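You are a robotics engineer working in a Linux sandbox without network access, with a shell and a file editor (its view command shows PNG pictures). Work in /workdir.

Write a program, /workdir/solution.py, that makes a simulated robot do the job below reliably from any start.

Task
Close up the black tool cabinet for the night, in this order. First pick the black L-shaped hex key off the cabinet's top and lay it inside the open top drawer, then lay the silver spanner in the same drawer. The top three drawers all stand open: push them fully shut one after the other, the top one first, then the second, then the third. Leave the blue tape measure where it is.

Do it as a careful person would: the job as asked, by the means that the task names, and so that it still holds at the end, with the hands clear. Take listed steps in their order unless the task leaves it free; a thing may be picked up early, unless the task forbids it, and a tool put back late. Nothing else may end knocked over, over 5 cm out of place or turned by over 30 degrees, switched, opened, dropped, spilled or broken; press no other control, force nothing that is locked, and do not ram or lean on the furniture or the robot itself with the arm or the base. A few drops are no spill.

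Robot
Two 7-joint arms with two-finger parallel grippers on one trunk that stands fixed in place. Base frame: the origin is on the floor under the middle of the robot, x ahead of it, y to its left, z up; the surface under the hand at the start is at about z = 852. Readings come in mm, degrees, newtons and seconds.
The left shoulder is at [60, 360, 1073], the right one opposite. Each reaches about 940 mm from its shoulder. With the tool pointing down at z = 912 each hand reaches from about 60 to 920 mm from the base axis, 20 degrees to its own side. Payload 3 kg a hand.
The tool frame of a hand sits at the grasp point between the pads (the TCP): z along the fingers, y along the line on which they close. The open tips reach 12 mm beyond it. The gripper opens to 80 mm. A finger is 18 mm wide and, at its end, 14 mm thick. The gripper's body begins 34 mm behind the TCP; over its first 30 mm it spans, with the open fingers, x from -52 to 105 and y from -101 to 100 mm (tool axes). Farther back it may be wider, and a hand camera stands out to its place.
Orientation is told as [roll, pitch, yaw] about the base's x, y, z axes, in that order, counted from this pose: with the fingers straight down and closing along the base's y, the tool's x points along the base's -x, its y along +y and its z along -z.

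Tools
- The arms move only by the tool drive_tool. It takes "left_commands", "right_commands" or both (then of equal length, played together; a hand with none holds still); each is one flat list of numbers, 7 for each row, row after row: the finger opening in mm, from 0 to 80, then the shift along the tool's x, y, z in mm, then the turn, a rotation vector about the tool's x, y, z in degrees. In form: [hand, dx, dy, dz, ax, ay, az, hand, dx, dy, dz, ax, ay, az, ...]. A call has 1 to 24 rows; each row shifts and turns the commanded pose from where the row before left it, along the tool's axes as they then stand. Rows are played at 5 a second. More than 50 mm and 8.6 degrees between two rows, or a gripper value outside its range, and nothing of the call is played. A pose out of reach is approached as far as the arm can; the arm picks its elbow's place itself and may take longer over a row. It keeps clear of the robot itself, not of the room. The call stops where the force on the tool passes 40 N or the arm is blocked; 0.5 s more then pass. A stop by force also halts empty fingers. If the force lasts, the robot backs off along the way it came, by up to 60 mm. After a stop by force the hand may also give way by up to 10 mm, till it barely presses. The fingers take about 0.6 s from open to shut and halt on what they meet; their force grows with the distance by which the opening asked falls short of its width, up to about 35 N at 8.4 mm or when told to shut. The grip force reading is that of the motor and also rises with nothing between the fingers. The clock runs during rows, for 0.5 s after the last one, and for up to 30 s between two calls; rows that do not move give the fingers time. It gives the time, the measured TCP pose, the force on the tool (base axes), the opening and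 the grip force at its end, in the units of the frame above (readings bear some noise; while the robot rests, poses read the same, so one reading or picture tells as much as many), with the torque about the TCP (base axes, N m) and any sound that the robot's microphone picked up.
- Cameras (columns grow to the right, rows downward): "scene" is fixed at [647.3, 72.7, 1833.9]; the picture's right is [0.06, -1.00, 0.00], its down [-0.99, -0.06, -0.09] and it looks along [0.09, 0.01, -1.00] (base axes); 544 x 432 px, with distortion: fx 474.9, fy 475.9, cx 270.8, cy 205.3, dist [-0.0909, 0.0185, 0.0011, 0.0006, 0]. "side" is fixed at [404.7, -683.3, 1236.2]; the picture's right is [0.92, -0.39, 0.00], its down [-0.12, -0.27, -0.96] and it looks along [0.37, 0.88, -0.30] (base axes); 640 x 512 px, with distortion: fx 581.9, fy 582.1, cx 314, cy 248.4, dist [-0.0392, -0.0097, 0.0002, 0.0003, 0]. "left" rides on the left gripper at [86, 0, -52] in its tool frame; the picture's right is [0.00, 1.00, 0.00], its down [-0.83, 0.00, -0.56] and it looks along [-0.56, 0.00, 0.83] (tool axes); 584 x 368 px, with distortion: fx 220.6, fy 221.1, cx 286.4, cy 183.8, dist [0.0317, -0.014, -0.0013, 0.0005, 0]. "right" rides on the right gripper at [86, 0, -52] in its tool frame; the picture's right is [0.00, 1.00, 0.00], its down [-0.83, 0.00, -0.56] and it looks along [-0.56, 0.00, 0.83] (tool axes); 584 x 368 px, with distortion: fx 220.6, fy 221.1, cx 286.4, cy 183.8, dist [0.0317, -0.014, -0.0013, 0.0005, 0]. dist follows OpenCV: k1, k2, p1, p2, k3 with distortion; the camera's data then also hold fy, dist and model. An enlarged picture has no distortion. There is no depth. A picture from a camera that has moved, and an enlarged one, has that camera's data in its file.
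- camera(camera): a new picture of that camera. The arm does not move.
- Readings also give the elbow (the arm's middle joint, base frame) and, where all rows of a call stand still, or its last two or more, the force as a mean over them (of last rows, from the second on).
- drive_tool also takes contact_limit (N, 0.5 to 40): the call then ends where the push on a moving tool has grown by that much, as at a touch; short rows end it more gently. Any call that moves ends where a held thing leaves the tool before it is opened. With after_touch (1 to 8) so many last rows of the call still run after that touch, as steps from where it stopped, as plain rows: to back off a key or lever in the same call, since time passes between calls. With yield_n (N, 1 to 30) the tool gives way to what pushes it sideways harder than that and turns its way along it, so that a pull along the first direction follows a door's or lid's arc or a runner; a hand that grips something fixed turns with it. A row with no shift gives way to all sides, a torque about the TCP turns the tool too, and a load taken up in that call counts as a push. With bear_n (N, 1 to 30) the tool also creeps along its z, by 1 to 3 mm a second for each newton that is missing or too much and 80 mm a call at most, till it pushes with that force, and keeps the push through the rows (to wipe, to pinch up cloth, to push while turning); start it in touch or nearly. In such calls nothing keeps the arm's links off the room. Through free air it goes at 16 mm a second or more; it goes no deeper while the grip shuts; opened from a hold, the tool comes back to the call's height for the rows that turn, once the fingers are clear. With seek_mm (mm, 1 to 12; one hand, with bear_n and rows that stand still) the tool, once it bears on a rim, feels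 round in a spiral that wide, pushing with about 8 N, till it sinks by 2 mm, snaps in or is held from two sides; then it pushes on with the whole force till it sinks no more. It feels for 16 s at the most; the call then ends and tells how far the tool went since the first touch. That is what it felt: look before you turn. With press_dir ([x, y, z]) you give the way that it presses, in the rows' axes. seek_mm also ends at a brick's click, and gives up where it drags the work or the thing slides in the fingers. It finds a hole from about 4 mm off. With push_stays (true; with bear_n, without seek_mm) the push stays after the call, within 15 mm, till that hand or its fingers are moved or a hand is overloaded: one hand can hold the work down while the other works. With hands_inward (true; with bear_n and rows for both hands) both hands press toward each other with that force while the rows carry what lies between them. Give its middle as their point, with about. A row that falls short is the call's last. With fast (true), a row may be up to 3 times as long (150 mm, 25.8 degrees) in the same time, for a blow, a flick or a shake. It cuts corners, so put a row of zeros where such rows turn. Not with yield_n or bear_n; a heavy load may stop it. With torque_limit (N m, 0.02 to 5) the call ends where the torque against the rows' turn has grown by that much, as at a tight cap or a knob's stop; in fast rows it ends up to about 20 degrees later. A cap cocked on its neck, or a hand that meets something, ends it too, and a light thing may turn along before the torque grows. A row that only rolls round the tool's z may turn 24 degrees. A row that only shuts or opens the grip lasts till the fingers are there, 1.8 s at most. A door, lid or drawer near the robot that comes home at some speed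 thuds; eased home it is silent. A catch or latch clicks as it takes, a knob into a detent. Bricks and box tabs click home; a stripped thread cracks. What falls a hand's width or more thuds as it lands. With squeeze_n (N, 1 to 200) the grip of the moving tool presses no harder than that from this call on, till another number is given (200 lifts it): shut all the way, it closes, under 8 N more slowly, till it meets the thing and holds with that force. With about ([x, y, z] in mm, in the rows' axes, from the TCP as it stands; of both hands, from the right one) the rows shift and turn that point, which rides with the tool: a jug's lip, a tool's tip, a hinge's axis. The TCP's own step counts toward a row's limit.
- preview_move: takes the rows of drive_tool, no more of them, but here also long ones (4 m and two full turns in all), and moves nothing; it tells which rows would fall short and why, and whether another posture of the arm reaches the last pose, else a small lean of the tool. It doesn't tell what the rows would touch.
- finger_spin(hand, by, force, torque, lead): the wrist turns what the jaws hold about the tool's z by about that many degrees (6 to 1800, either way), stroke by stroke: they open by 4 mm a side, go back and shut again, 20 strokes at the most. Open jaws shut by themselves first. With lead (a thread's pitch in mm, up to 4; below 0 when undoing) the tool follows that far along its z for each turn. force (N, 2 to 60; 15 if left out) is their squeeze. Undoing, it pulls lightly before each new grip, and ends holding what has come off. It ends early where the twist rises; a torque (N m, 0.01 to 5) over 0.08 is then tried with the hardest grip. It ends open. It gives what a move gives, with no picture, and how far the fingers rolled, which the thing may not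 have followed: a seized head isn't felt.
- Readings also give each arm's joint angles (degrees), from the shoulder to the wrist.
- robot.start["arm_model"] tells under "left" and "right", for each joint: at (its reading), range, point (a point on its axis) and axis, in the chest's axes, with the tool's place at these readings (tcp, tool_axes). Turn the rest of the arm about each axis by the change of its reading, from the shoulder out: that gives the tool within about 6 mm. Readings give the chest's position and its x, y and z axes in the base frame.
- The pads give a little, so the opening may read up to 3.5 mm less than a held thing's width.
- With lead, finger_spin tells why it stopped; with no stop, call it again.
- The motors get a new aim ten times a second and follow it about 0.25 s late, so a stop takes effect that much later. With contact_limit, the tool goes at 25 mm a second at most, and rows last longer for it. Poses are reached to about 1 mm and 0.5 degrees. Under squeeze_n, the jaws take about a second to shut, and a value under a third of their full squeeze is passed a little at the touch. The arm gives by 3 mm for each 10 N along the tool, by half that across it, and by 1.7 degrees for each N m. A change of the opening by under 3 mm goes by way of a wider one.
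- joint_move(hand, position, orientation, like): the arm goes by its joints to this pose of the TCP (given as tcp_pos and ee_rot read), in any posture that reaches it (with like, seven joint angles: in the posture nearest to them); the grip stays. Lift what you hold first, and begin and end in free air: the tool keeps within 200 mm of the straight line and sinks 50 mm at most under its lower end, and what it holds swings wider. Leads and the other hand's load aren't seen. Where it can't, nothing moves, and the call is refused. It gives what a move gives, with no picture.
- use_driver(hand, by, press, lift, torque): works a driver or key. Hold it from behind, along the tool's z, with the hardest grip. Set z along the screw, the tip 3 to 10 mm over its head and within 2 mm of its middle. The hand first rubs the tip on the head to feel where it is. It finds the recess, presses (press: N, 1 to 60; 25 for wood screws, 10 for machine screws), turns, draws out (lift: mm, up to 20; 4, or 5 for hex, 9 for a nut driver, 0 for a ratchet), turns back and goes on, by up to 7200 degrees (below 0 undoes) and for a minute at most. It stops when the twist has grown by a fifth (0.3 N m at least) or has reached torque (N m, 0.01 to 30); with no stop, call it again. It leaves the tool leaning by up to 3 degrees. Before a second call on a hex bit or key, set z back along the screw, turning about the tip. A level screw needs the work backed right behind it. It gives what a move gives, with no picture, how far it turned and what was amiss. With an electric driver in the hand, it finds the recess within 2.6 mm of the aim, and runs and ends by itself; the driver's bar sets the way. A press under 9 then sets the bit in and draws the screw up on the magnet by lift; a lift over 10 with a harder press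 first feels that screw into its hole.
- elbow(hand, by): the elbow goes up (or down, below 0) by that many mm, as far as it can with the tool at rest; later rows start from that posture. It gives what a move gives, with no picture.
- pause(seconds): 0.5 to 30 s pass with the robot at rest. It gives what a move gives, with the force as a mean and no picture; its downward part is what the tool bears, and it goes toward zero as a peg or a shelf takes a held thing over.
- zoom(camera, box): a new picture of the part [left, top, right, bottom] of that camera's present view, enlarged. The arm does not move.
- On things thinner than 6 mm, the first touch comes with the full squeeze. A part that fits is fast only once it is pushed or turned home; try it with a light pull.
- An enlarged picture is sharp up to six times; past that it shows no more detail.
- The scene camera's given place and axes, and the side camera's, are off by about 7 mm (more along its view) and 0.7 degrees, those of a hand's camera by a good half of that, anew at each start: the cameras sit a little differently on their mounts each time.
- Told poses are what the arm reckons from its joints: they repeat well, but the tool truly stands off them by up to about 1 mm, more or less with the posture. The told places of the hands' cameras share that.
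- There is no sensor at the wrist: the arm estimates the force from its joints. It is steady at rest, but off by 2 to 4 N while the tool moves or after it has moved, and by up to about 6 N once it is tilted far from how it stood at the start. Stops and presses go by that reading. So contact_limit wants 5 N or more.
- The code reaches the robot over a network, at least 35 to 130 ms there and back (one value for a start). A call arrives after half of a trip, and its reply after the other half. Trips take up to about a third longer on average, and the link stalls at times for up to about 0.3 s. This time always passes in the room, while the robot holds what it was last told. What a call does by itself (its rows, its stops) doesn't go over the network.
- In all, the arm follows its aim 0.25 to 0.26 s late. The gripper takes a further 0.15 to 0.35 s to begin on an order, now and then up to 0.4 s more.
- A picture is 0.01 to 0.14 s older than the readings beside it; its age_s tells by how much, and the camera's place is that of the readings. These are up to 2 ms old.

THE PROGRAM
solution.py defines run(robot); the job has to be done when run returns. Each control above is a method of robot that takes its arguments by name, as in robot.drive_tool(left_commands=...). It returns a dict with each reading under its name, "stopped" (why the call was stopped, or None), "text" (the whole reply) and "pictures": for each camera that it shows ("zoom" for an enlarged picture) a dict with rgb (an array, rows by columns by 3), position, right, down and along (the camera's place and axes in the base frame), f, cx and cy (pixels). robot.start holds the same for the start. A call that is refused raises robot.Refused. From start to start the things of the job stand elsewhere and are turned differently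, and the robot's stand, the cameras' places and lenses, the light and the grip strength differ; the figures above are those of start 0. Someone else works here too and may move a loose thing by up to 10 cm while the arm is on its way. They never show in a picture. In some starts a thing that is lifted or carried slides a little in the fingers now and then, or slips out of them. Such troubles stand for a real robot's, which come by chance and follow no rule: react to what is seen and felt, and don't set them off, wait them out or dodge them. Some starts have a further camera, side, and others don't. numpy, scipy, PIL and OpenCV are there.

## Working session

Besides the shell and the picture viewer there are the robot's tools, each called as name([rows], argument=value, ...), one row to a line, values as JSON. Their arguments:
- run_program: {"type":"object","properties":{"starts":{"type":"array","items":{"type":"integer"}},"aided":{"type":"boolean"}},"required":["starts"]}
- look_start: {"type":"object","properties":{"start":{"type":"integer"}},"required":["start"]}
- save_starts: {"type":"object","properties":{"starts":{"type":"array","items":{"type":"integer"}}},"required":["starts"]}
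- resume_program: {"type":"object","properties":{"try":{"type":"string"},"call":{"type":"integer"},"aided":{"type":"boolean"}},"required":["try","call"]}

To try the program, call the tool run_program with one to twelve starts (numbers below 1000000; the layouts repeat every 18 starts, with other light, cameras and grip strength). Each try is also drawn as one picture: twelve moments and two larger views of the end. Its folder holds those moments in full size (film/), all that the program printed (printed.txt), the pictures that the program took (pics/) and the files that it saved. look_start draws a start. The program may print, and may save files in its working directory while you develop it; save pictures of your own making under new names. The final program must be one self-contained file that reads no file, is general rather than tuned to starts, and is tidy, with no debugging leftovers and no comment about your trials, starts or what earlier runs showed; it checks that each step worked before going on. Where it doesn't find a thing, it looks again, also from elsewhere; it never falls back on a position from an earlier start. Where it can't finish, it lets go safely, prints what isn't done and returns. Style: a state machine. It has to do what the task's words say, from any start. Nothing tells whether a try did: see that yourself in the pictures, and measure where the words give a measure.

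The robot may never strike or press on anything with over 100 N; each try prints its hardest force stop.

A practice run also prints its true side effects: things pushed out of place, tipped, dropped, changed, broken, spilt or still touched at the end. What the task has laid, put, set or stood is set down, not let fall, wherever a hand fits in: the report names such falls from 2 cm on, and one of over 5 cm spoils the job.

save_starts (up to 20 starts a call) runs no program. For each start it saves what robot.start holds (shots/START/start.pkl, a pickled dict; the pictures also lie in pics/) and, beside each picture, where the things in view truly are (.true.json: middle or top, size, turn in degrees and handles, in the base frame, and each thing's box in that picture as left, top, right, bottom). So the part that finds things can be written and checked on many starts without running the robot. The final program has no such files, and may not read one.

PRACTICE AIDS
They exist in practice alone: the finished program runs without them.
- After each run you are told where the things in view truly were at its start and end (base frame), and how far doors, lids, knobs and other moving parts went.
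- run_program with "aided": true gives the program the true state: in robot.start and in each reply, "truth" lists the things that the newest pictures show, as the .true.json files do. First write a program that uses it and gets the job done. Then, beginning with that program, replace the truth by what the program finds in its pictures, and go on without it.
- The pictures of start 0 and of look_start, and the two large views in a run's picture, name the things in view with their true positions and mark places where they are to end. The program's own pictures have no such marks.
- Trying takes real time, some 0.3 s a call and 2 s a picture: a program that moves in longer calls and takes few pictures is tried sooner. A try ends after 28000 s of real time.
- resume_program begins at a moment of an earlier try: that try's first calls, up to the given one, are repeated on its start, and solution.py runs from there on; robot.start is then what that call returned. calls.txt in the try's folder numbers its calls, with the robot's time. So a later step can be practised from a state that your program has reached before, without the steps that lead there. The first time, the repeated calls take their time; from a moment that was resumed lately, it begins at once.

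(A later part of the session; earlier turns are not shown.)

```bash
cd /workdir/dev; cat src/00_head.py src/10_geom.py src/20_plan.py
```

```text
"""Lay the hex key and the spanner in the tool cabinet's top drawer, then shut three drawers.

Lengths are in mm and angles in degrees. Plans are made in the cabinet's frame: a runs from the
middle of its face into it, b to the left, z up from the floor. A hand pose is (a, b, z, yaw, pitch):
the fingers always close along a level line, and with a positive pitch the hand's camera is uppermost.
"""
import copy
import itertools
import math
from collections import Counter
from dataclasses import dataclass, field
from enum import Enum, auto

import cv2
import numpy as np
from scipy.optimize import minimize
from scipy.spatial.transform import Rotation

# ---------------------------------------------------------------- the robot and the things

HANDS = ("left", "right")
SIDE = {"left": 1.0, "right": -1.0}
WRIST_BACK, WRIST_OUT = 207.0, 88.0      # the wrist centre, behind the TCP and off the tool's axis
UPPER_ARM, FOREARM, ELBOW_KINKS = 326.6, 392.8, (14.6, 12.1)
STRETCH = (300.0, 711.0)                 # usable distances from the shoulder to the wrist centre
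TWIST = (-190.0, 100.0)                  # usable angles of the last joint
TOOL_DOWN = np.diag([-1.0, 1.0, -1.0])

DEPTH, HALF_WIDTH, TOP_Z, RIM_Z, RIM = 460.0, 340.0, 960.0, 972.0, 10.0
FLOOR_Z, WALL_Z, PANEL_Z, HANDLE_Z = 852.0, 909.0, 930.0, 924.0    # of the top drawer
HALF_DRAWER, HALF_PANEL, HALF_HANDLE = 303.0, 318.0, 295.0
PANEL, HANDLE, HANDLE_ROOT, LIP, DRAWER_STEP = 21.0, 32.5, 3.0, 24.0, 93.5
RUNNER = 360.0                           # how far a drawer may be drawn out
DRAWERS = ("top", "second", "third")
TRAVEL_Z = 1110.0


@dataclass(frozen=True)
class Shape:
    """A loose thing: rectangles (x0, x1, y0, y1) in its own frame, and where the fingers can get at it."""
    name: str
    parts: tuple
    height: float
    balance: tuple = (0.0, 0.0)
    holds: tuple = ()                    # (x, y, direction of the bar, its width)


KEY = Shape("hex key", ((-4.5, 104.5, -4.5, 4.5), (-4.5, 4.5, 4.5, 40.5)), 9.0, (37.0, 6.0),
            tuple((x, 0.0, 0.0, 9.0) for x in (4, 24, 34, 44, 56, 68, 80, 94))
            + ((0.0, 26.0, 90.0, 9.0), (0.0, 32.0, 90.0, 9.0)))
SPANNER = Shape("spanner", ((-65.0, 58.0, -7.0, 7.0), (58.0, 87.0, -15.0, 15.0), (-87.0, -65.0, -11.0, 11.0)),
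                9.0, (2.0, 0.0), tuple((x, 0.0, 0.0, 13.0) for x in (-68, -52, -39, -26, -13, 0, 13, 26, 42, 64)))
TAPE = Shape("tape measure", ((-37.0, 37.0, -18.0, 18.0),), 67.0)


def turn(points, angle):
    """Turn points about the vertical; they may have two or more coordinates."""
    points = np.array(points, float)
    c, s = np.cos(np.radians(angle)), np.sin(np.radians(angle))
    x, y = points[..., 0].copy(), points[..., 1].copy()
    points[..., 0], points[..., 1] = c * x - s * y, s * x + c * y
    return points


def wrap(angle):
    return (angle + 180.0) % 360.0 - 180.0


def unit(vectors):
    return vectors / np.linalg.norm(vectors, axis=-1, keepdims=True)


def box(a0, a1, b0, b1, z0, z1):
    """A solid as (middle, half sizes, yaw)."""
    return [(a0 + a1) / 2, (b0 + b1) / 2, (z0 + z1) / 2, abs(a1 - a0) / 2, abs(b1 - b0) / 2, (z1 - z0) / 2, 0.0]


def balls(xs, ys, zs, radius):
    return [(x, y, z, radius) for x in xs for y in ys for z in zs]


def clearance(spheres, solids):
    """The least distance between spheres (x, y, z, radius) and solids; below zero they overlap."""
    spheres, solids = np.reshape(spheres, (-1, 4)), np.reshape(solids, (-1, 7))
    if not len(solids):
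        return np.inf
    offsets = np.abs(turn(spheres[:, None, :3] - solids[:, :3], -solids[:, 6])) - solids[:, 3:6]
    distance = np.linalg.norm(np.maximum(offsets, 0.0), axis=2) + np.minimum(offsets.max(axis=2), 0.0)
    return float((distance - spheres[:, 3:]).min())


@dataclass
class Thing:
    """A shape lying somewhere in the cabinet's frame."""
    shape: Shape
    at: np.ndarray
    yaw: float
    z: float = TOP_Z
    mirror: float = 1.0
    score: float = 0.0

    def spot(self, points):
        return self.at + turn(np.asarray(points, float) * (1.0, self.mirror), self.yaw)

    @property
    def middle(self):
        return self.spot(self.shape.balance)

    def moved(self, pivot, shift, angle):
        return Thing(self.shape, pivot + shift + turn(self.at - pivot, angle), self.yaw + angle, self.z, self.mirror)

    def apart(self, other):
        """How far the same thing has gone between two sightings, at the end that went farthest."""
        ends = [(x, y) for x0, x1, y0, y1 in self.shape.parts for x, y in ((x0, y0), (x1, y1))]
        return float(np.hypot(np.linalg.norm(self.spot(ends) - other.spot(ends), axis=1).max(), self.z - other.z))

    def strays(self, there, spots):
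        """By what angle the thing, which trails behind a pressed spot, fails to turn as it should on its way there."""
        angle, levers = there.yaw - self.yaw, spots - self.middle
        drags = there.middle + turn(levers, angle) - spots
        spread = np.mean([(x - self.shape.balance[0]) ** 2 for x in np.linspace(*self.shape.parts[0][:2])])
        trailing = (turn(levers, angle / 2 + 90.0) * drags).sum(axis=-1) / ((levers ** 2).sum(axis=-1) + 1.5 * spread)
        return np.abs(angle - np.degrees(trailing))

    def corners(self):
        return np.array([(*self.spot((x, y)), z) for x0, x1, y0, y1 in self.shape.parts
                         for x in (x0, x1) for y in (y0, y1) for z in (self.z, self.z + self.shape.height)])

    def solids(self):
        half = self.shape.height / 2
        return [[*self.spot(((x0 + x1) / 2, (y0 + y1) / 2)), self.z + half, (x1 - x0) / 2, (y1 - y0) / 2, half, self.yaw]
                for x0, x1, y0, y1 in self.shape.parts]

    def spheres(self):
        radius = 4.0
        points = self.spot([point for x0, x1, y0, y1 in self.shape.parts for point in itertools.product(
            np.linspace(x0 + radius, x1 - radius, int((x1 - x0) / 8) + 1),
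            np.linspace(y0 + radius, y1 - radius, int((y1 - y0) / 8) + 1))])
        return np.c_[points, np.full(len(points), self.z + self.shape.height / 2), np.full(len(points), radius)]


BODY = np.array(
    balls((-10, 10), np.linspace(-92, 92, 15), (-44,), 10.0)
    + balls((-17, 17), np.linspace(-91, 91, 11), (-62, -80, -98), 12.0)
    + balls((-47, -33), (-11, 0, 11), (-49, -62, -75), 5.5)
    + [(94, 0, -66, 20.0), (75, 0, -75, 6.0), (60, 0, -82, 6.0), (45, 0, -88, 6.0)]
    + balls((0,), (0,), (-140, -175, -210, -250), 46.0) + balls((-14, 14), (-66, 66), (-130,), 23.0))


def finger_spheres(opening):
    half = opening / 2
    return np.array([ball for side in (-1, 1) for ball in (
        balls((-7, 0, 7), side * (half + np.array([2, 7, 12])), (10, 4, -2), 2.0)
        + balls((-5, 5), (side * (half + 12),), (-9,), 5.0)
        + balls((-5, 5), (side * (half + 17),), (-18,), 5.5)
        + balls((-5, 5), (side * (half + 20),), (-28,), 6.0))])


def tool_axes(pose):
    """The tool's x, y and z as columns."""
    cy, sy = np.cos(np.radians(pose[3])), np.sin(np.radians(pose[3]))
    cp, sp = np.cos(np.radians(pose[4])), np.sin(np.radians(pose[4]))
    return np.array([[-cy * cp, -sy, -cy * sp], [-sy * cp, cy, -sy * sp], [sp, 0.0, -cp]])


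def carried(spheres, pose):
    """Spheres given in the tool's frame, where they are at a pose."""
    return np.c_[pose[:3] + spheres[:, :3] @ tool_axes(pose).T, spheres[:, 3]]


def in_hand(spheres, pose):
    return np.c_[(spheres[:, :3] - pose[:3]) @ tool_axes(pose), spheres[:, 3]]


def tip_drop(pitch):
    """How far the fingertips' lowest edge hangs under the TCP."""
    return 12.0 * np.cos(np.radians(pitch)) + 9.0 * abs(np.sin(np.radians(pitch)))


def shifted(pose, a=0.0, b=0.0, z=0.0):
    return pose + np.array([a, b, z, 0.0, 0.0])


def backed(pose, distance):
    """The pose drawn back along the fingers."""
    return shifted(pose, *(-distance * tool_axes(pose)[:, 2]))


def between(poses, step, turn_step):
    """The poses on the straight way through the given ones, the first left out."""
    way = []
    for start, end in zip(poses, poses[1:]):
        change = end - start
        count = int(max(1, np.ceil(np.linalg.norm(change[:3]) / step), np.ceil(np.hypot(*change[3:]) / turn_step)))
        way += [start + change * (i + 1) / count for i in range(count)]
    return way


@dataclass
class Cabinet:
    """Where the cabinet stands in the base frame and how far its drawers are out."""
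    at: np.ndarray
    yaw: float
    out: list = field(default_factory=lambda: [0.0, 0.0, 0.0])

    def to_base(self, points):
        return turn(points, self.yaw) + np.append(self.at, 0.0)

    def from_base(self, points):
        return turn(np.asarray(points) - np.append(self.at, 0.0), -self.yaw)

    def shows(self, points, eye):
        """Which points just over the top, or over the top drawer's floor, an eye sees against a plain ground."""
        def within(z, a0, a1, half):
            crossing = points + (eye - points) * (z - points[..., 2:]) / (eye[2] - points[..., 2:])
            return (crossing[..., 0] > a0 + 2.0) & (crossing[..., 0] < a1 - 2.0) & (np.abs(crossing[..., 1]) < half - 2.0)

        if points[..., 2].min() > TOP_Z:
            return np.any([within(TOP_Z, *area) & within(RIM_Z, *area)
                           for area in ((RIM, DEPTH - RIM, HALF_WIDTH - RIM), (-100.0, 0.0, HALF_DRAWER - 20.0))], axis=0)
        return (np.all([within(z, PANEL - self.out[0], DEPTH, HALF_DRAWER - 4.0) for z in (FLOOR_Z, PANEL_Z)], axis=0)
                & np.all([within(z, -np.inf, 0.0, np.inf) for z in (PANEL_Z, RIM_Z)], axis=0))

    def has_room_for(self, thing):
        """Whether a thing can lie as it was seen: on the top, perhaps across its front rim, or in the top drawer."""
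        a, b, _ = thing.corners().T
        if thing.z == TOP_Z:
            return thing.middle[0] > -8.0 and 36.0 < a.max() < DEPTH and np.abs(b).max() < HALF_WIDTH
        return a.min() > PANEL - 10.0 - self.out[0] and np.abs(b).max() < HALF_DRAWER + 6.0

    def drawer_solids(self, index):
        out, down = self.out[index], index * DRAWER_STEP
        return [box(-out, PANEL - out, -HALF_PANEL, HALF_PANEL, PANEL_Z - DRAWER_STEP - down, PANEL_Z - down),
                box(-out - HANDLE, -out, -HALF_HANDLE, HALF_HANDLE, HANDLE_Z - LIP - down, HANDLE_Z - down),
                box(-out, 1.0, -HALF_DRAWER, HALF_DRAWER, FLOOR_Z - 8.0 - down, FLOOR_Z - down),
                *(box(-out, 1.0, side * (HALF_DRAWER - 4.0), side * HALF_DRAWER, FLOOR_Z - down, WALL_Z - down)
                  for side in (-1, 1))]

    def solids(self):
        """The cabinet, and the space behind and beside it, where other furniture stands."""
        return [box(0.0, DEPTH, -HALF_WIDTH, HALF_WIDTH, 0.0, TOP_Z),
                box(0.0, RIM, -HALF_WIDTH, HALF_WIDTH, TOP_Z - 20.0, RIM_Z + 1.0),
                box(DEPTH - RIM, DEPTH + 500.0, -2000.0, 2000.0, 0.0, 2500.0),
                box(-HANDLE, 0.0, -HALF_HANDLE, HALF_HANDLE, 0.0, HANDLE_Z - 3 * DRAWER_STEP),
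                *(box(0.0, DEPTH, side * (HALF_WIDTH - RIM), side * HALF_WIDTH, TOP_Z - 20.0, RIM_Z + 1.0) for side in (-1, 1)),
                *(box(-20.0, DEPTH, side * 600.0, side * 2000.0, 0.0, 2500.0) for side in (-1, 1)),
                *(solid for index in range(3) for solid in self.drawer_solids(index))]


class Arm:
    """One arm's kinematics in the cabinet's frame: quick estimates of its reach, and its full postures."""

    def __init__(self, hand, start, cabinet):
        model, chest = start["arm_model"][hand], np.array(start["chest axes"])
        self.hand, self.side, self.ahead = hand, SIDE[hand], -cabinet.yaw
        self.home, self.limits = np.array(model["at"]), np.array(model["range"])
        self.points = cabinet.from_base(start["chest position"] + np.array([*model["point"], model["tcp"]]) @ chest)
        self.axes = unit(turn(np.array([*model["axis"], *model["tool_axes"]]) @ chest, -cabinet.yaw))
        self.shoulder = self.points[0]

    def stretch(self, pose):
        along = tool_axes(pose)[:, 2]
        to_shoulder = self.shoulder - pose[:3] + WRIST_BACK * along
        axial = to_shoulder @ along
        return float(np.hypot(axial, np.linalg.norm(to_shoulder - axial * along) - WRIST_OUT))

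    def bearing(self, pose):
        a, b, _ = backed(pose, WRIST_BACK)[:3] - self.shoulder
        return self.ahead + wrap(np.degrees(np.arctan2(b, a)) - self.ahead)

    def twist(self, pose):
        return self.side * (pose[3] - self.bearing(pose))

    def unwound(self, pose, twist=sum(TWIST) / 2):
        """The same pose with its yaw counted so that the last joint is nearest to this twist."""
        turns = np.round((twist - self.twist(pose)) / 360.0)
        return pose + np.array([0.0, 0.0, 0.0, 360.0 * self.side * turns, 0.0])

    def allows(self, pose):
        return STRETCH[0] <= self.stretch(pose) <= STRETCH[1] and TWIST[0] <= self.twist(pose) <= TWIST[1]

    def spheres(self, pose):
        """The hand without its fingers, and the wrist."""
        along = tool_axes(pose)[:, 2]
        inward = turn((-1.0, 0.0, 0.0), self.bearing(pose))
        inward = unit(inward - (inward @ along) * along)
        wrist, across = pose[:3] - WRIST_BACK * along + WRIST_OUT * inward, np.cross(along, inward)
        return np.r_[carried(BODY, pose), [[*(wrist + offset * across), 48.0] for offset in (-45.0, 0.0, 45.0)]]

    def chain(self, joints):
        """A point and the axis of each joint, followed by the TCP and the tool's axes."""
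        points, axes = self.points.copy(), self.axes.copy()
        turns = Rotation.from_rotvec(self.axes[:7] * (np.asarray(joints) - self.home)[:, None], degrees=True).as_matrix()
        for i in range(6, -1, -1):
            points[i + 1:] = points[i] + (points[i + 1:] - points[i]) @ turns[i].T
            axes[i + 1:] = axes[i + 1:] @ turns[i].T
        return points, axes

    def links(self, joints):
        """Spheres round the upper arm, the elbow, the forearm and the wrist."""
        points, axes = self.chain(joints)
        back = axes[4] * np.sign(axes[4] @ (points[3] - points[4]))
        return np.array([[*(points[0] + share * (points[2] - points[0])), 72.0] for share in (0.0, 0.33, 0.67, 1.0)]
                        + [[*(points[3] + offset * axes[3]), 62.0] for offset in (-55.0, 55.0)]
                        + [[*(points[4] + distance * back), 62.0] for distance in (130.0, 210.0, 290.0, 370.0)]
                        + [[*(points[4] + distance * back + offset * axes[5]), 50.0]
                           for distance in (0.0, 90.0) for offset in (-80.0, 0.0, 80.0)])

    def plain_posture(self, pose):
        """Rough joint angles for a pose, with the whole arm in one upright plane."""
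        bearing, stretch, along = self.bearing(pose), min(self.stretch(pose), STRETCH[1]), tool_axes(pose)[:, 2]
        outward = turn((1.0, 0.0, 0.0), bearing)
        lean = np.arctan2(along @ outward, -along[2])
        rise = pose[2] + WRIST_BACK * np.cos(lean) - WRIST_OUT * np.sin(lean) - self.shoulder[2]
< truncated lines 315-492 >
... poses (hand, pose), those that are well in reach and clear, with their swivels, easiest first."""
        found = []
        for hand, pose in poses:
            arm = self.arms[hand]
            pose = arm.unwound(pose)
            elbow = arm.allows(pose) and self.room(hand, pose, 80.0) > 40.0 and self.elbow(hand, [pose])
            if elbow:
                found.append((elbow[1] + 0.02 * abs(arm.stretch(pose) - 550.0) + 0.02 * abs(arm.twist(pose)), hand, pose, elbow[0]))
        return [stand[1:] for stand in sorted(found, key=lambda each: each[0])]

    def parking(self, hand, eye):
        """A roomy pose near the shoulder, off to its side, in which the arm hides little of the cabinet from an eye."""
        arm, found = self.arms[hand], []
        rays = unit(Chart((80.0, 0.0), 320.0, 40.0).points(TOP_Z).reshape(-1, 1, 3) - eye)
        for aside in (0.0, 15.0, 30.0, 55.0, 80.0):
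            yaw = arm.ahead + arm.side * aside
            pose = np.array([*(arm.shoulder + turn((340.0, 0.0, 130.0), yaw)), yaw, 0.0])
            spheres = np.r_[arm.links(arm.plain_posture(pose)), arm.spheres(pose)]
            hidden = (np.linalg.norm(np.cross(rays, spheres[:, :3] - eye), axis=2) < spheres[:, 3] + 12.0).any(axis=1)
            tight = max(0.0, 80.0 - self.room(hand, pose, 80.0))
            found.append((2.0 * tight + 100.0 * hidden.mean() + 0.2 * abs(aside - 30.0), pose))
        return min(found, key=lambda each: each[0])[1]

    def ranked(self, touches, steps, like, most):
        """The best few touches that pass all the steps; each step may add to their cost."""
        good = []
        for touch in sorted(touches, key=lambda each: each.cost):
            bound = good[0].cost + 6.0 if good else np.inf
            if touch.cost > bound or len(good) == most:
                break
            wanted = (like is None or touch.resembles(like)) and not any(touch.repeats(other) for other in self.failed)
            if wanted and all(step(touch) and touch.cost < bound for step in steps):
                good = sorted(good + [touch], key=lambda each: each.cost)
        return good

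    def fit_body(self, touch):
        arm = self.arms[touch.hand]
        if not all(arm.allows(pose) for pose in touch.approach):
            return False
        room = clearance(np.vstack([arm.spheres(pose) for pose in touch.approach]), self.solids)
        touch.cost += 1.5 * max(0.0, 14.0 - room)
        return room >= BODY_ROOM

    def fit_elbow(self, touch):
        found = self.elbow(touch.hand, touch.stations)
        if found:
            touch.swivel, touch.cost = found[0], touch.cost + found[1]
        return bool(found)

    # ------------------------------------------------------------ lifting a thing into the drawer

    def picks(self, thing, like=None, most=10):
        """Pinches by which a thing can be lifted and laid in the drawer, best first."""
        touches = []
        for (x, y, direction, width), arm, flip, pitch in itertools.product(
                thing.shape.holds, self.arms.values(), (0.0, 180.0), PINCH_PITCHES):
            spot = thing.spot((x, y))
            offset = np.linalg.norm(spot - thing.middle)
            pose = arm.unwound(np.array([*spot, thing.z + tip_drop(pitch), thing.yaw + direction + flip, pitch]))
            if offset < 45.0 and arm.allows(pose):
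                cost = (0.5 * abs(pitch) + 0.25 * offset + 0.002 * offset ** 2
                        + 0.25 * max(0.0, arm.stretch(pose) - 680.0) + 0.03 * abs(arm.twist(pose)))
                touches.append(Touch(arm.hand, pose, thing, cost, width))
        return self.ranked(touches, (self.fit_body, self.fit_fingers, self.fit_carry, self.fit_elbow), like, most)

    def fit_fingers(self, touch):
        """Give a pinch the opening that leaves its fingers the most room."""
        around, best = self.standing_on(touch.thing.z), -np.inf
        near = np.r_[around, touch.thing.solids()]
        for opening in touch.width + np.array([4, 6, 8, 11, 15, 20, 26, 34]):
            fingers = [carried(finger_spheres(opening), pose) for pose in touch.approach[2:]]
            if clearance(fingers[-1], around) < 0.5:
                break
            room = min(12.0, clearance(np.vstack(fingers), near))
            if room > best:
                best, touch.opening = room, opening
        touch.cost += 0.25 * (12.0 - best) ** 2
        return best >= FINGER_ROOM and self.passable(touch.hand, touch.approach[:3], touch.opening, room=3.0)

    def fit_carry(self, touch):
        found = self.carry_way(touch.hand, touch.pose, touch.load, touch.width)
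        if found:
            touch.way, touch.cost = found[0], touch.cost + found[1]
        return bool(found)

    def carry_way(self, hand, start, load, width):
        """The lowest clear way from a pose to a berth, and its cost; None if there is none."""
        for cost, berth in itertools.islice(self.berths(hand, start, load, width), 8):
            for lift in (LIFT, 55.0, 85.0, TOP_Z - FLOOR_Z + LIFT):
                up, over = shifted(start, z=lift), shifted(berth, z=start[2] + lift - berth[2])
                for way in ([up, over], [up, np.array([*over[:3], *up[3:]]), over]):
                    if self.passable(hand, way, width, load):
                        return [*way, berth], cost + 0.1 * (lift - LIFT)
        return None

    def berths(self, hand, start, load, width):
        """Poses that lay the load on the drawer's floor, best first, each with its cost."""
        arm, pitch = self.arms[hand], start[4]
        gap, found = self.cabinet.out[0] - PANEL, []
        low = np.r_[finger_spheres(width + RELEASE), load]
        for yaw in np.arange(0.0, 360.0, 6.0):
            pose = np.array([0.0, 0.0, FLOOR_Z + tip_drop(pitch), yaw, pitch])
            a, _, z, radius = carried(np.r_[BODY, low], pose).T
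            inner = (a + radius)[z - radius < RIM_Z + 5.0].max()
            outer = (a - radius)[z - radius < PANEL_Z + 5.0].min()
            spare = (gap - inner + outer) / 2
            if spare < LOAD_ROOM:
                continue
            for b in np.arange(-200.0, 201.0, 40.0):
                berth = arm.unwound(shifted(pose, -inner - spare, b))
                if arm.allows(berth):
                    found.append((2.0 * max(0.0, 18.0 - spare) + 0.04 * abs(berth[3] - start[3]) + 0.015 * abs(b - start[1])
                                  + 0.01 * abs(b) + 0.1 * max(0.0, abs(arm.stretch(berth) - 550.0) - 110.0), spare, berth))
        around, laid = self.standing_on(FLOOR_Z), [solid for solid in self.loose if solid[2] < TOP_Z]
        for cost, spare, berth in sorted(found, key=lambda each: each[0])[:150]:
            needed = max(LOAD_ROOM, min(spare, 14.0) - 2.0)
            if (clearance(carried(low, berth), laid) > 30.0 and clearance(carried(low, berth), around) >= needed
                    and clearance(arm.spheres(berth), self.solids) >= needed):
                yield cost, berth

    # ------------------------------------------------------------ sliding a thing to where it can be lifted

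    def slides(self, thing, like=None):
        """Presses with shut fingertips on a thing's back, which draw it to a better place, best first."""
        touches = []
        for (x, y, direction, _), arm, yaw, (pitch, tip) in itertools.product(
                thing.shape.holds, self.arms.values(), np.arange(0.0, 360.0, 15.0), PRESSES):
            spot = thing.spot((x, y))
            pose = np.array([*spot, thing.z + thing.shape.height, thing.yaw + direction + yaw, pitch])
            pose = arm.unwound(shifted(pose, *(-tool_axes(pose) @ (tip, 0.0, 12.0))))
            if arm.allows(pose):
                lengthwise = abs(np.sin(np.radians(yaw))) ** 4 if tip else 0.0
                cost = (0.3 * abs(pitch) + 0.2 * np.linalg.norm(spot - thing.middle) + 15.0 * lengthwise
                        + 0.4 * max(0.0, arm.stretch(pose) - 680.0) + 0.03 * abs(arm.twist(pose)))
                touches.append(Touch(arm.hand, pose, thing, cost))
        havens = self.havens(thing)
        steps = self.fit_body, lambda touch: self.fit_slide(touch, havens), self.fit_elbow
        return self.ranked(touches, steps, like, 6) if havens else []

    def lean_for(self, upright):
        """The least pitch at which a hand reaches a pinch."""
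        return next((pitch for pitch in np.arange(0.0, 26.0, 5.0) for arm in self.arms.values() for flip in (0.0, 180.0)
                     if arm.stretch(upright + (0.0, 0.0, 0.0, flip, pitch)) < 700.0), 60.0)

    def havens(self, thing):
        """Some places from which the thing could be lifted, even if it turns a little, as (cost, thing lying there)."""
        x, y, direction, _ = min(thing.shape.holds, key=lambda hold: math.dist(hold[:2], thing.shape.balance))
        around, spots = self.standing_on(thing.z), thing.spot([hold[:2] for hold in thing.shape.holds])
        tall, found = [solid for solid in self.loose if solid[2] > RIM_Z], []
        depths = np.arange(45.0, 260.0, 20.0) if thing.z == TOP_Z else np.arange(-60.0, 60.0 - self.cabinet.out[0], -15.0)
        for a, b, angle in itertools.product(depths, np.arange(-280.0, 281.0, 35.0), np.arange(-66.0, 67.0, 22.0)):
            there = thing.moved(thing.middle, (a, b) - thing.middle, angle)
            pinch = np.array([*there.spot((x, y)), thing.z + tip_drop(0.0), there.yaw + direction, 0.0])
            leans = [self.lean_for(pinch + (0.0, 0.0, 0.0, slip, 0.0)) for slip in (0.0, -12.0, 12.0)]
            if leans[0] > 25.0 or clearance(there.spheres(), around) < 16.0:
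                continue
            room = max(clearance(carried(BODY, pinch + (0.0, 0.0, 0.0, flip, 0.0)), around) for flip in (0.0, 180.0))
            swept = [thing.moved(thing.middle, share * (there.middle - thing.middle), share * angle).spheres()
                     for share in np.linspace(0.1, 1.0, 10)]
            tight = min(12.0, clearance(np.vstack(swept), around))
            if room > BODY_ROOM and tight > min(5.0, clearance(thing.spheres(), around)):
                ball = [*pinch[:2], thing.z + 5.0, 0.0]
                cost = (0.6 * np.mean(leans) + 0.03 * math.dist(there.middle, thing.middle) + 0.006 * angle ** 2
                        + 0.6 * max(0.0, 55.0 - clearance(ball, around)) + 0.15 * max(0.0, 130.0 - clearance(ball, tall))
                        + max(0.0, 18.0 - room) + 12.0 - tight)
                found.append((cost + 0.5 * thing.strays(there, spots).min(), cost, there))
        best = sorted(found, key=lambda each: each[0])[:24]
        return list(itertools.islice(((cost, there) for _, cost, there in best if self.picks(there, most=1)), 8))

    def fit_slide(self, touch, havens):
        """Give a press its way to the best haven that it reaches, else a part of such a way."""
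        arm, thing, fingers = self.arms[touch.hand], touch.thing, finger_spheres(0.0)
        around = self.standing_on(thing.z)
        if clearance(np.vstack([carried(fingers, pose) for pose in touch.approach]), around) < 3.0:
            return False
        spot = touch.pose[:2] + 12.0 * tool_axes(touch.pose)[:2, 2]
        havens = sorted(((cost + 0.5 * thing.strays(there, spot), there) for cost, there in havens), key=lambda each: each[0])
        for share, (cost, there) in itertools.product((1.0, 0.6, 0.3), havens):
            shift, angle = share * (there.middle - thing.middle), share * (there.yaw - thing.yaw)
            end = touch.pose + (0.0, 0.0, 0.0, angle, 0.0)
            end[:2] = thing.middle + shift + turn(touch.pose[:2] - thing.middle, angle)
            above = shifted(end, z=HOVER_UP)
            way = between([touch.pose, end, above, backed(above, HOVER_BACK)], 15.0, 6.0)
            if (all(arm.allows(pose) for pose in way)
                    and all(clearance(carried(fingers, pose), around) > 3.0 for pose in way)
                    and all(clearance(arm.spheres(pose), self.solids) > BODY_ROOM for pose in way)):
                touch.way, touch.cost = [end], touch.cost + cost + 100.0 * (1.0 - share)
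                return True
        return False

    # ------------------------------------------------------------ moving a drawer

    def pushes(self, index, hand_at_work):
        """Ways to push a drawer shut with the fingertips on its handle, best first."""
        out, found = self.cabinet.out[index], []
        shut = Cabinet(self.cabinet.at, self.cabinet.yaw, [0.0 if i == index else each for i, each in enumerate(self.cabinet.out)])
        solids = np.array(shut.solids() + self.loose)
        for arm, b, yaw, first, last in itertools.product(self.arms.values(), np.arange(-200.0, 201.0, 50.0), (0.0, -12.0, 12.0),
                                                          (-25.0, -35.0, -45.0), (-35.0, -45.0, -55.0)):
            push = Push(arm.hand, index, b, yaw, (first, last), out + PUSH_RUN_UP)
            start, end = push.pose(push.length), push.pose(0.0)
            if first < last or not (arm.allows(start) and arm.allows(end)):
                continue
            room = min(clearance(arm.spheres(end), solids), clearance(arm.spheres(push.pose(out)), self.solids))
            bend = min(arm.plain_posture(pose)[5] for pose in (start, end))
            if room > BODY_ROOM + 3.0:
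                push.cost = (0.03 * abs(b) + 0.3 * abs(yaw) + 0.15 * (first - last) + 0.06 * abs(arm.twist(start))
                             + 0.8 * max(0.0, 20.0 - room) + 0.3 * max(0.0, 10.0 - bend) + 6.0 * (arm.hand != hand_at_work)
                             + 0.1 * max(0.0, 430.0 - arm.stretch(start), arm.stretch(end) - 660.0))
                found.append(push)
        return self.ranked(found, (self.fit_elbow,), None, 4)


    def pull(self):
        """The easiest way to draw the top drawer out further with the fingertips behind its front, or None.

        Gives (hand, poses from above to the end, swivel). The drawer stays clear of the robot and in reach for a push.
        """
        out = self.cabinet.out[0]
        columns = [(*arm.shoulder[:2], HANDLE_Z, 90.0) for arm in self.arms.values()]
        for wider in np.arange(min(out + 80.0, RUNNER), out + 24.0, -14.0):
            cabinet = Cabinet(self.cabinet.at, self.cabinet.yaw, [wider, *self.cabinet.out[1:]])
            if clearance(columns, cabinet.drawer_solids(0)) < 0.0 or not Planner(cabinet, self.arms, []).pushes(0, None):
                continue
            ends = ((hand, np.array([PANEL + 9.0 - wider, b, PANEL_Z + 80.0, 0.0, 0.0]))
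                    for hand in HANDS for b in np.arange(-200.0, 201.0, 50.0))
            for hand, end, _ in self.stands(ends):
                above = shifted(end, a=wider - out + 14.0)
                poses = [above, shifted(above, z=-88.0), shifted(end, z=-88.0)]
                elbow = self.passable(hand, poses[:2], 0.0) and self.arms[hand].allows(poses[2]) and self.elbow(hand, poses)
                if elbow:
                    return hand, poses, elbow[0]
        return None
```

```bash
cd /workdir/dev; sed -n 292,324p src/10_geom.py; sed -n 1,150p src/20_plan.py
```

```text
        """Rough joint angles for a pose, with the whole arm in one upright plane."""
        bearing, stretch, along = self.bearing(pose), min(self.stretch(pose), STRETCH[1]), tool_axes(pose)[:, 2]
        outward = turn((1.0, 0.0, 0.0), bearing)
        lean = np.arctan2(along @ outward, -along[2])
        rise = pose[2] + WRIST_BACK * np.cos(lean) - WRIST_OUT * np.sin(lean) - self.shoulder[2]
        slope, at_shoulder, at_wrist = np.degrees([
            np.arcsin(np.clip(rise / stretch, -1.0, 1.0)),
            np.arccos((UPPER_ARM ** 2 + stretch ** 2 - FOREARM ** 2) / (2 * UPPER_ARM * stretch)),
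            np.arccos((FOREARM ** 2 + stretch ** 2 - UPPER_ARM ** 2) / (2 * FOREARM * stretch))])
        upper, fore = slope + at_shoulder + ELBOW_KINKS[0], slope - at_wrist - ELBOW_KINKS[1]
        return np.array([self.side * (self.ahead - bearing), 90.0 - upper, 0.0, upper - fore, 0.0,
                         90.0 + fore - np.degrees(lean), self.twist(pose)])

    def posture(self, pose, swivel, seed=None):
        """Joint angles for a pose, with the elbow swung sideways from the top by about swivel; else None."""
        joints, wanted = self.plain_posture(pose) if seed is None else seed, tool_axes(pose)
        low, high = (self.limits + (4.0, -4.0)).T
        ease = np.diag([0.0, 0.0, 20.0, 0.0, 30.0, 0.0, 0.0])
        for round_ in range(30):
            points, axes = self.chain(joints)
            error = np.r_[pose[:3] - points[7], 300.0 * Rotation.from_matrix(wanted @ axes[7:]).as_rotvec()]
            jacobian = np.r_[np.cross(axes[:7], points[7] - points[:7]).T, 300.0 * axes[:7].T]
            lean = np.r_[np.cross(axes[:3], axes[3])[:, 2], np.zeros(4)]
            wishes = np.r_[100.0 * (np.sin(np.radians(swivel)) - axes[3, 2]), -ease @ np.radians(joints)]
            stiffness = np.diag(np.where((joints <= low) | (joints >= high), 300.0, 50.0))
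            step = np.degrees(np.linalg.lstsq(np.r_[3.0 * jacobian, [100.0 * lean], ease, stiffness],
                                              np.r_[3.0 * error, 0.85 ** round_ * wishes, np.zeros(7)], rcond=None)[0])
            joints = np.clip(joints + step * min(1.0, 15.0 / np.abs(step).max()), low, high)
            if np.abs(step).max() < 0.4:
                break
        return joints if np.linalg.norm(error) < 5.0 else None


# ---------------------------------------------------------------- planning

BODY_ROOM, FINGER_ROOM, LOAD_ROOM, ARM_ROOM = 5.0, 2.0, 6.0, 20.0
HOVER_UP, HOVER_BACK = 24.0, 75.0
LIFT, RELEASE, PUSH_RUN_UP = 32.0, 22.0, 30.0
PINCH_PITCHES = (-20.0, -10.0, -5.0, 0.0, 5.0, 10.0, 20.0, 25.0, 30.0)    # near 15 the pads' edges wedge on a thin bar
PRESSES = ((0.0, -6.0), (0.0, 0.0), (0.0, 6.0), (-20.0, 9.0),              # a pitch, and the tool's x of the tip's contact
           (20.0, -9.0), (30.0, -9.0), (40.0, -9.0), (48.0, -9.0))


@dataclass
class Touch:
    """How a hand takes hold of a thing, and its way on from there."""
    hand: str
    pose: np.ndarray
    thing: Thing
    cost: float
    width: float = 0.0                    # of the bar between the fingers; 0 for a press from above
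    opening: float = 0.0
    swivel: float = 0.0
    way: list = None

    @property
    def above(self):
        return shifted(self.pose, z=HOVER_UP)

    @property
    def hover(self):
        return backed(self.above, HOVER_BACK)

    @property
    def approach(self):
        return [self.hover, backed(self.above, HOVER_BACK / 2), self.above, self.pose]

    @property
    def stations(self):
        return [self.hover, self.pose, self.way[-1]]

    @property
    def load(self):
        return in_hand(self.thing.spheres(), self.pose)

    def resembles(self, other):
        change = np.abs(self.pose - other.pose)
        return self.hand == other.hand and np.linalg.norm(change[:3]) < 25.0 and change[3:].max() < 13.0

    def repeats(self, other):
        return self.resembles(other) and self.width == other.width and self.thing.apart(other.thing) < 10.0


@dataclass
class Push:
    """A straight push on a drawer's handle, while the hand may lean further over."""
    hand: str
    drawer: int
    b: float
    yaw: float
    pitches: tuple                        # at the start and at the end
    length: float
    cost: float = 0.0
    swivel: float = 0.0

    def pose(self, out):
        """The pose with the fingertips on the handle's lip when the drawer is out so far."""
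        pitch = np.interp(out, (15.0, self.length), self.pitches[::-1])
        pose = np.array([-HANDLE - out, self.b, HANDLE_Z - LIP / 2 - self.drawer * DRAWER_STEP, self.yaw, pitch])
        tips = np.array([(-9.0, y, 12.0) for y in (-14.0, 14.0)]) @ tool_axes(pose).T
        return shifted(pose, -tips[:, 0].max(), 0.0, -tips[0, 2])

    @property
    def stations(self):
        return [self.pose(share * self.length) for share in (1.0, 0.5, 0.0)]

    def repeats(self, other):
        return self.hand == other.hand and abs(self.b - other.b) < 75.0


class Planner:
    """Finds poses and ways that the arms reach and that keep clear of the cabinet and the things."""

    def __init__(self, cabinet, arms, others, failed=()):
        self.cabinet, self.arms, self.failed = cabinet, arms, failed
        self.loose = [solid for thing in others for solid in thing.solids()]
        self.solids = np.array(cabinet.solids() + self.loose)

    def standing_on(self, z):
        """The solids that rise above a surface."""
        return self.solids[self.solids[:, 2] + self.solids[:, 5] > z + 1.0]

    def room(self, hand, pose, opening, load=None):
        """The clearance of a hand in free air, with what it holds."""
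        spheres = [self.arms[hand].spheres(pose), carried(finger_spheres(opening), pose)]
        if load is not None:
            spheres.append(carried(load, pose))
        return clearance(np.vstack(spheres), self.solids)

    def passable(self, hand, poses, opening, load=None, room=LOAD_ROOM):
        way = between(poses, 20.0, 8.0)
        return (all(self.arms[hand].allows(pose) for pose in way)
                and all(self.room(hand, pose, opening, load) >= room for pose in way))

    def elbow(self, hand, poses):
        """The swivel that takes the arm best through the poses, and its cost; None if none does."""
        arm, best = self.arms[hand], None
        for swivel in (0.0, -15.0, 15.0, -30.0, 30.0):
            joints, cost = None, 0.0
            for pose in poses:
                joints = arm.posture(pose, swivel, joints)
                room = -np.inf if joints is None else clearance(arm.links(joints), self.solids)
                if room < ARM_ROOM:
                    break
                slack = np.abs(arm.limits - joints[:, None]).min()
                cost = max(cost, 0.1 * abs(swivel) + 0.25 * max(0.0, 80.0 - room) + 0.5 * max(0.0, 20.0 - slack)
                           + 0.1 * max(0.0, abs(joints[4]) - 50.0))
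            else:
                if best is None or cost < best[1]:
                    best = swivel, cost
            if best and best[1] <= 0.1 * (abs(swivel) + 15.0):
                break
        return best

    def route(self, hand, start, end, opening):
        """Waypoints for an empty hand: straight if that is clear, else upright over everything."""
        arm = self.arms[hand]

        def raised(pose):
            return shifted(pose, z=max(0.0, TRAVEL_Z - pose[2]))

        def overhead(pose):
            high = raised(pose) * (1.0, 1.0, 1.0, 1.0, 0.0)
            while arm.stretch(high) > STRETCH[1] - 40.0:
                high = shifted(high, *(10.0 * unit(arm.shoulder[:2] - high[:2])))
            return high

        room = min(30.0, self.room(hand, start, opening) - 1.0, self.room(hand, end, opening) - 1.0)
        for middle in ([], [np.array([*end[:2], *start[2:]])], [np.array([*start[:2], *end[2:]])],
                       [overhead(start)], [overhead(end)], [raised(start)], [raised(end)],
                       [overhead(start), overhead(end)], [overhead(start), raised(end)], [raised(start), overhead(end)],
                       [raised(start), raised(end)]):
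            if self.passable(hand, [start, *middle, end], opening, room=room):
                return [*middle, end]
        return [raised(start), overhead(start), overhead(end), raised(end), end]

    def hops(self, hand, start, waypoints, swivel):
        """A way in short steps, each with a swivel that keeps the elbow clear; the last has the given one."""
        poses = between([start, *waypoints], 120.0, 35.0)
        return [(pose, (self.elbow(hand, [pose]) or (swivel,))[0]) for pose in poses[:-1]] + [(poses[-1], swivel)]

    def stands(self, poses):
        """Of some poses (hand, pose), those that are well in reach and clear, with their swivels, easiest first."""
```

```bash
cd /workdir/dev; cat src/40_rig.py src/45_eyes.py
```

```text
# ---------------------------------------------------------------- moving

class Rig:
    """The robot's calls, with poses in the cabinet's frame."""

    def __init__(self, robot):
        self.robot = robot
        self.now = dict(robot.start)
        self.opening = {hand: 80.0 for hand in HANDS}
        self.refer_to(Cabinet(np.zeros(2), 0.0))

    def refer_to(self, cabinet):
        self.cabinet = cabinet
        self.arms = {hand: Arm(hand, self.robot.start, cabinet) for hand in HANDS}

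    def call(self, name, **arguments):
        reply = getattr(self.robot, name)(**arguments)
        self.now.update(reply)
        return reply

    def rest(self, seconds=0.5):
        self.call("pause", seconds=seconds)

    def frame(self, hand):
        """The measured TCP and tool axes in the base frame."""
        turned = Rotation.from_euler("xyz", self.now[f"{hand}_ee_rot"], degrees=True)
        return np.array(self.now[f"{hand}_tcp_pos"], float), turned.as_matrix() @ TOOL_DOWN

    def pose(self, hand):
        position, axes = self.frame(hand)
        yaw, pitch = np.degrees([np.arctan2(-axes[0, 1], axes[1, 1]), np.arctan2(axes[2, 0], -axes[2, 2])])
        pose = np.array([*self.cabinet.from_base(position), yaw - self.cabinet.yaw, pitch])
        return self.arms[hand].unwound(pose, self.joints(hand)[6])

    def joints(self, hand):
        return np.array(self.now[f"{hand}_joint angles"], float)

    def gap(self, hand):
        return self.now[f"{hand}_finger_gap"]

    def force(self, hand):
        return turn(self.now[f"{hand}_wrist_force"], -self.cabinet.yaw)

    def spheres(self, hand):
        """The whole arm as it stands, in the base frame."""
        spheres = np.r_[self.arms[hand].links(self.joints(hand)), carried(np.r_[BODY, finger_spheres(self.gap(hand))], self.pose(hand))]
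        return np.c_[self.cabinet.to_base(spheres[:, :3]), spheres[:, 3]]

    def rows(self, hand, poses):
        position, axes = self.frame(hand)
        rows = []
        for pose in poses:
            to_position, to_axes = self.cabinet.to_base(pose[:3]), turn(tool_axes(pose).T, self.cabinet.yaw).T
            rows.append([self.opening[hand], *((to_position - position) @ axes),
                         *Rotation.from_matrix(axes.T @ to_axes).as_rotvec(degrees=True)])
            position, axes = to_position, to_axes
        return np.array(rows)

    def reaches(self, hand, waypoints):
        """Whether the robot itself expects to get along this way."""
        for step in (120.0, 250.0, 2000.0):
            rows = self.rows(hand, between([self.pose(hand), *waypoints], step, step / 4))
            if len(rows) <= 24:
                break
        try:
            reply = self.robot.preview_move(**{f"{hand}_commands": rows.ravel().tolist()})
        except self.robot.Refused:
            return True
        return "fall short" not in reply["text"]

    def follow(self, hand, poses, **options):
        """Drive through the poses, one a row; tells why it stopped early, else None."""
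        rows = self.rows(hand, poses)
        for part in np.array_split(rows, -(-len(rows) // 24)):
            stopped = self.call("drive_tool", **{f"{hand}_commands": part.ravel().tolist()}, **options)["stopped"]
            if stopped:
                return stopped
        return None

    def move(self, hand, waypoints, step=35.0, turn_step=7.0, **options):
        return self.follow(hand, between([self.pose(hand), *waypoints], step, turn_step), **options)

    def swing(self, hand, pose, swivel):
        """Go to a nearby pose by the joints, which settles where the elbow is."""
        joints = self.arms[hand].posture(pose, swivel)
        if joints is not None:
            axes = turn(tool_axes(pose).T, self.cabinet.yaw).T
            try:
                return self.call("joint_move", hand=hand, position=self.cabinet.to_base(pose[:3]).tolist(), like=joints.tolist(),
                                 orientation=Rotation.from_matrix(axes @ TOOL_DOWN).as_euler("xyz", degrees=True).tolist())["stopped"]
            except self.robot.Refused:
                pass
        return self.move(hand, [pose])

    def miss(self, hand, pose):
        """How far the hand is from a pose, a degree counted as 2 mm."""
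        error = self.pose(hand) - pose
        return float(np.linalg.norm([*error[:3], 2.0 * wrap(error[3]), 2.0 * error[4]]))

    def trim(self, hand, pose, within=1.8):
        """Let the arm come to rest and take out what it lacks of a pose; False if it is far off."""
        for _ in range(2):
            self.rest()
            if not within < self.miss(hand, pose) < 25.0:
                break
            self.move(hand, [pose], step=4.0, turn_step=2.0)
        return self.miss(hand, pose) < 4.0

    def grip(self, hand, opening):
        if opening != self.opening[hand]:
            self.opening[hand] = float(opening)
            self.call("drive_tool", **{f"{hand}_commands": [self.opening[hand], 0, 0, 0, 0, 0, 0] * 3})

    def touch_down(self, hand, pose):
        """Lower the hand gently till it touches something; gives its height over the pose then."""
        if not self.move(hand, [shifted(pose, z=4.0)], step=5.0, contact_limit=8.0):
            self.move(hand, [shifted(pose, z=-6.0)], step=0.7, contact_limit=5.0)
        self.rest()
        return self.pose(hand)[2] - pose[2]


class Eyes:
    """Takes pictures and keeps what they showed: the cabinet's place and where the things lie."""

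    def __init__(self, rig):
        self.rig, self.survey, self.things = rig, Survey(), {}
        self.scene = self.view("scene", rig.robot.start["pictures"]["scene"])

    def view(self, camera, picture):
        view = View(camera, picture, self.survey.mount(camera))
        for hand in HANDS:
            if hand == camera:
                view.show_fingers(*self.rig.frame(hand), self.rig.gap(hand))
            else:
                view.hide(self.rig.spheres(hand))
        return view

    def look(self, camera):
        return self.view(camera, self.rig.robot.camera(camera=camera)["pictures"][camera])

    def close_up(self, a0, a1, z):
        """The scene camera's enlarged picture of a stretch of the cabinet, over its whole width."""
        corners = np.array([(a, b, z) for a in (a0, a1) for b in (-HALF_WIDTH, HALF_WIDTH)])
        pixels = np.clip(self.scene.project(self.rig.cabinet.to_base(corners)), 0.0, self.scene.grey.shape[::-1])
        low, high = pixels.min(axis=0).astype(int), pixels.max(axis=0).astype(int)
        if (high - low).min() < 40:
            return self.look("scene")
        return self.view("scene", self.rig.robot.zoom(camera="scene", box=[*low.tolist(), *high.tolist()])["pictures"]["zoom"])

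    def measure(self, view, leeway, with_drawer=False):
        """Refine the cabinet's place from a picture."""
        self.survey.add(view.without(self.rig.cabinet, self.things.values()), leeway, with_drawer)
        self.rig.refer_to(self.survey.cabinet())

    def note_pull(self, distance):
        """The top drawer has come out by so much more, with what lies in it."""
        self.survey.drawn += distance
        self.rig.refer_to(self.survey.cabinet())
        for thing in self.things.values():
            if thing.z == FLOOR_Z:
                thing.at = thing.at - (distance, 0.0)

    def others(self, shape):
        return [thing for thing in self.things.values() if thing.shape is not shape]

    def has_left(self, hand, thing):
        view = self.look(hand).without(self.rig.cabinet, self.others(thing.shape))
        return STENCILS[thing.shape].has_left(view, self.rig.cabinet, thing)

    def scan(self, view, wanted, z, middle, reach):
        """Search a surface round a place for a thing, and note any others that show; tells whether it is there."""
        cabinet = self.rig.cabinet
        if z == TOP_Z:
            tape, old = find_tape(view, cabinet), self.things.get(TAPE)
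            if tape and tape.score > (1.3 if old else 1.0) and (not old or np.linalg.norm(tape.at - old.at) > 30.0):
                self.things[TAPE] = tape
        found = False
        for shape in (SPANNER, KEY):
            old = self.things.get(shape)
            if shape is wanted or not old or old.z == z:
                brighter = [thing for thing in self.others(shape) if thing.shape is not KEY]
                thing = STENCILS[shape].find(view.without(cabinet, brighter), cabinet, z, middle, reach)
                if thing and thing.score > (1.0 if shape is wanted else 1.6):
                    self.things[shape], found = thing, found or shape is wanted
        return found
```

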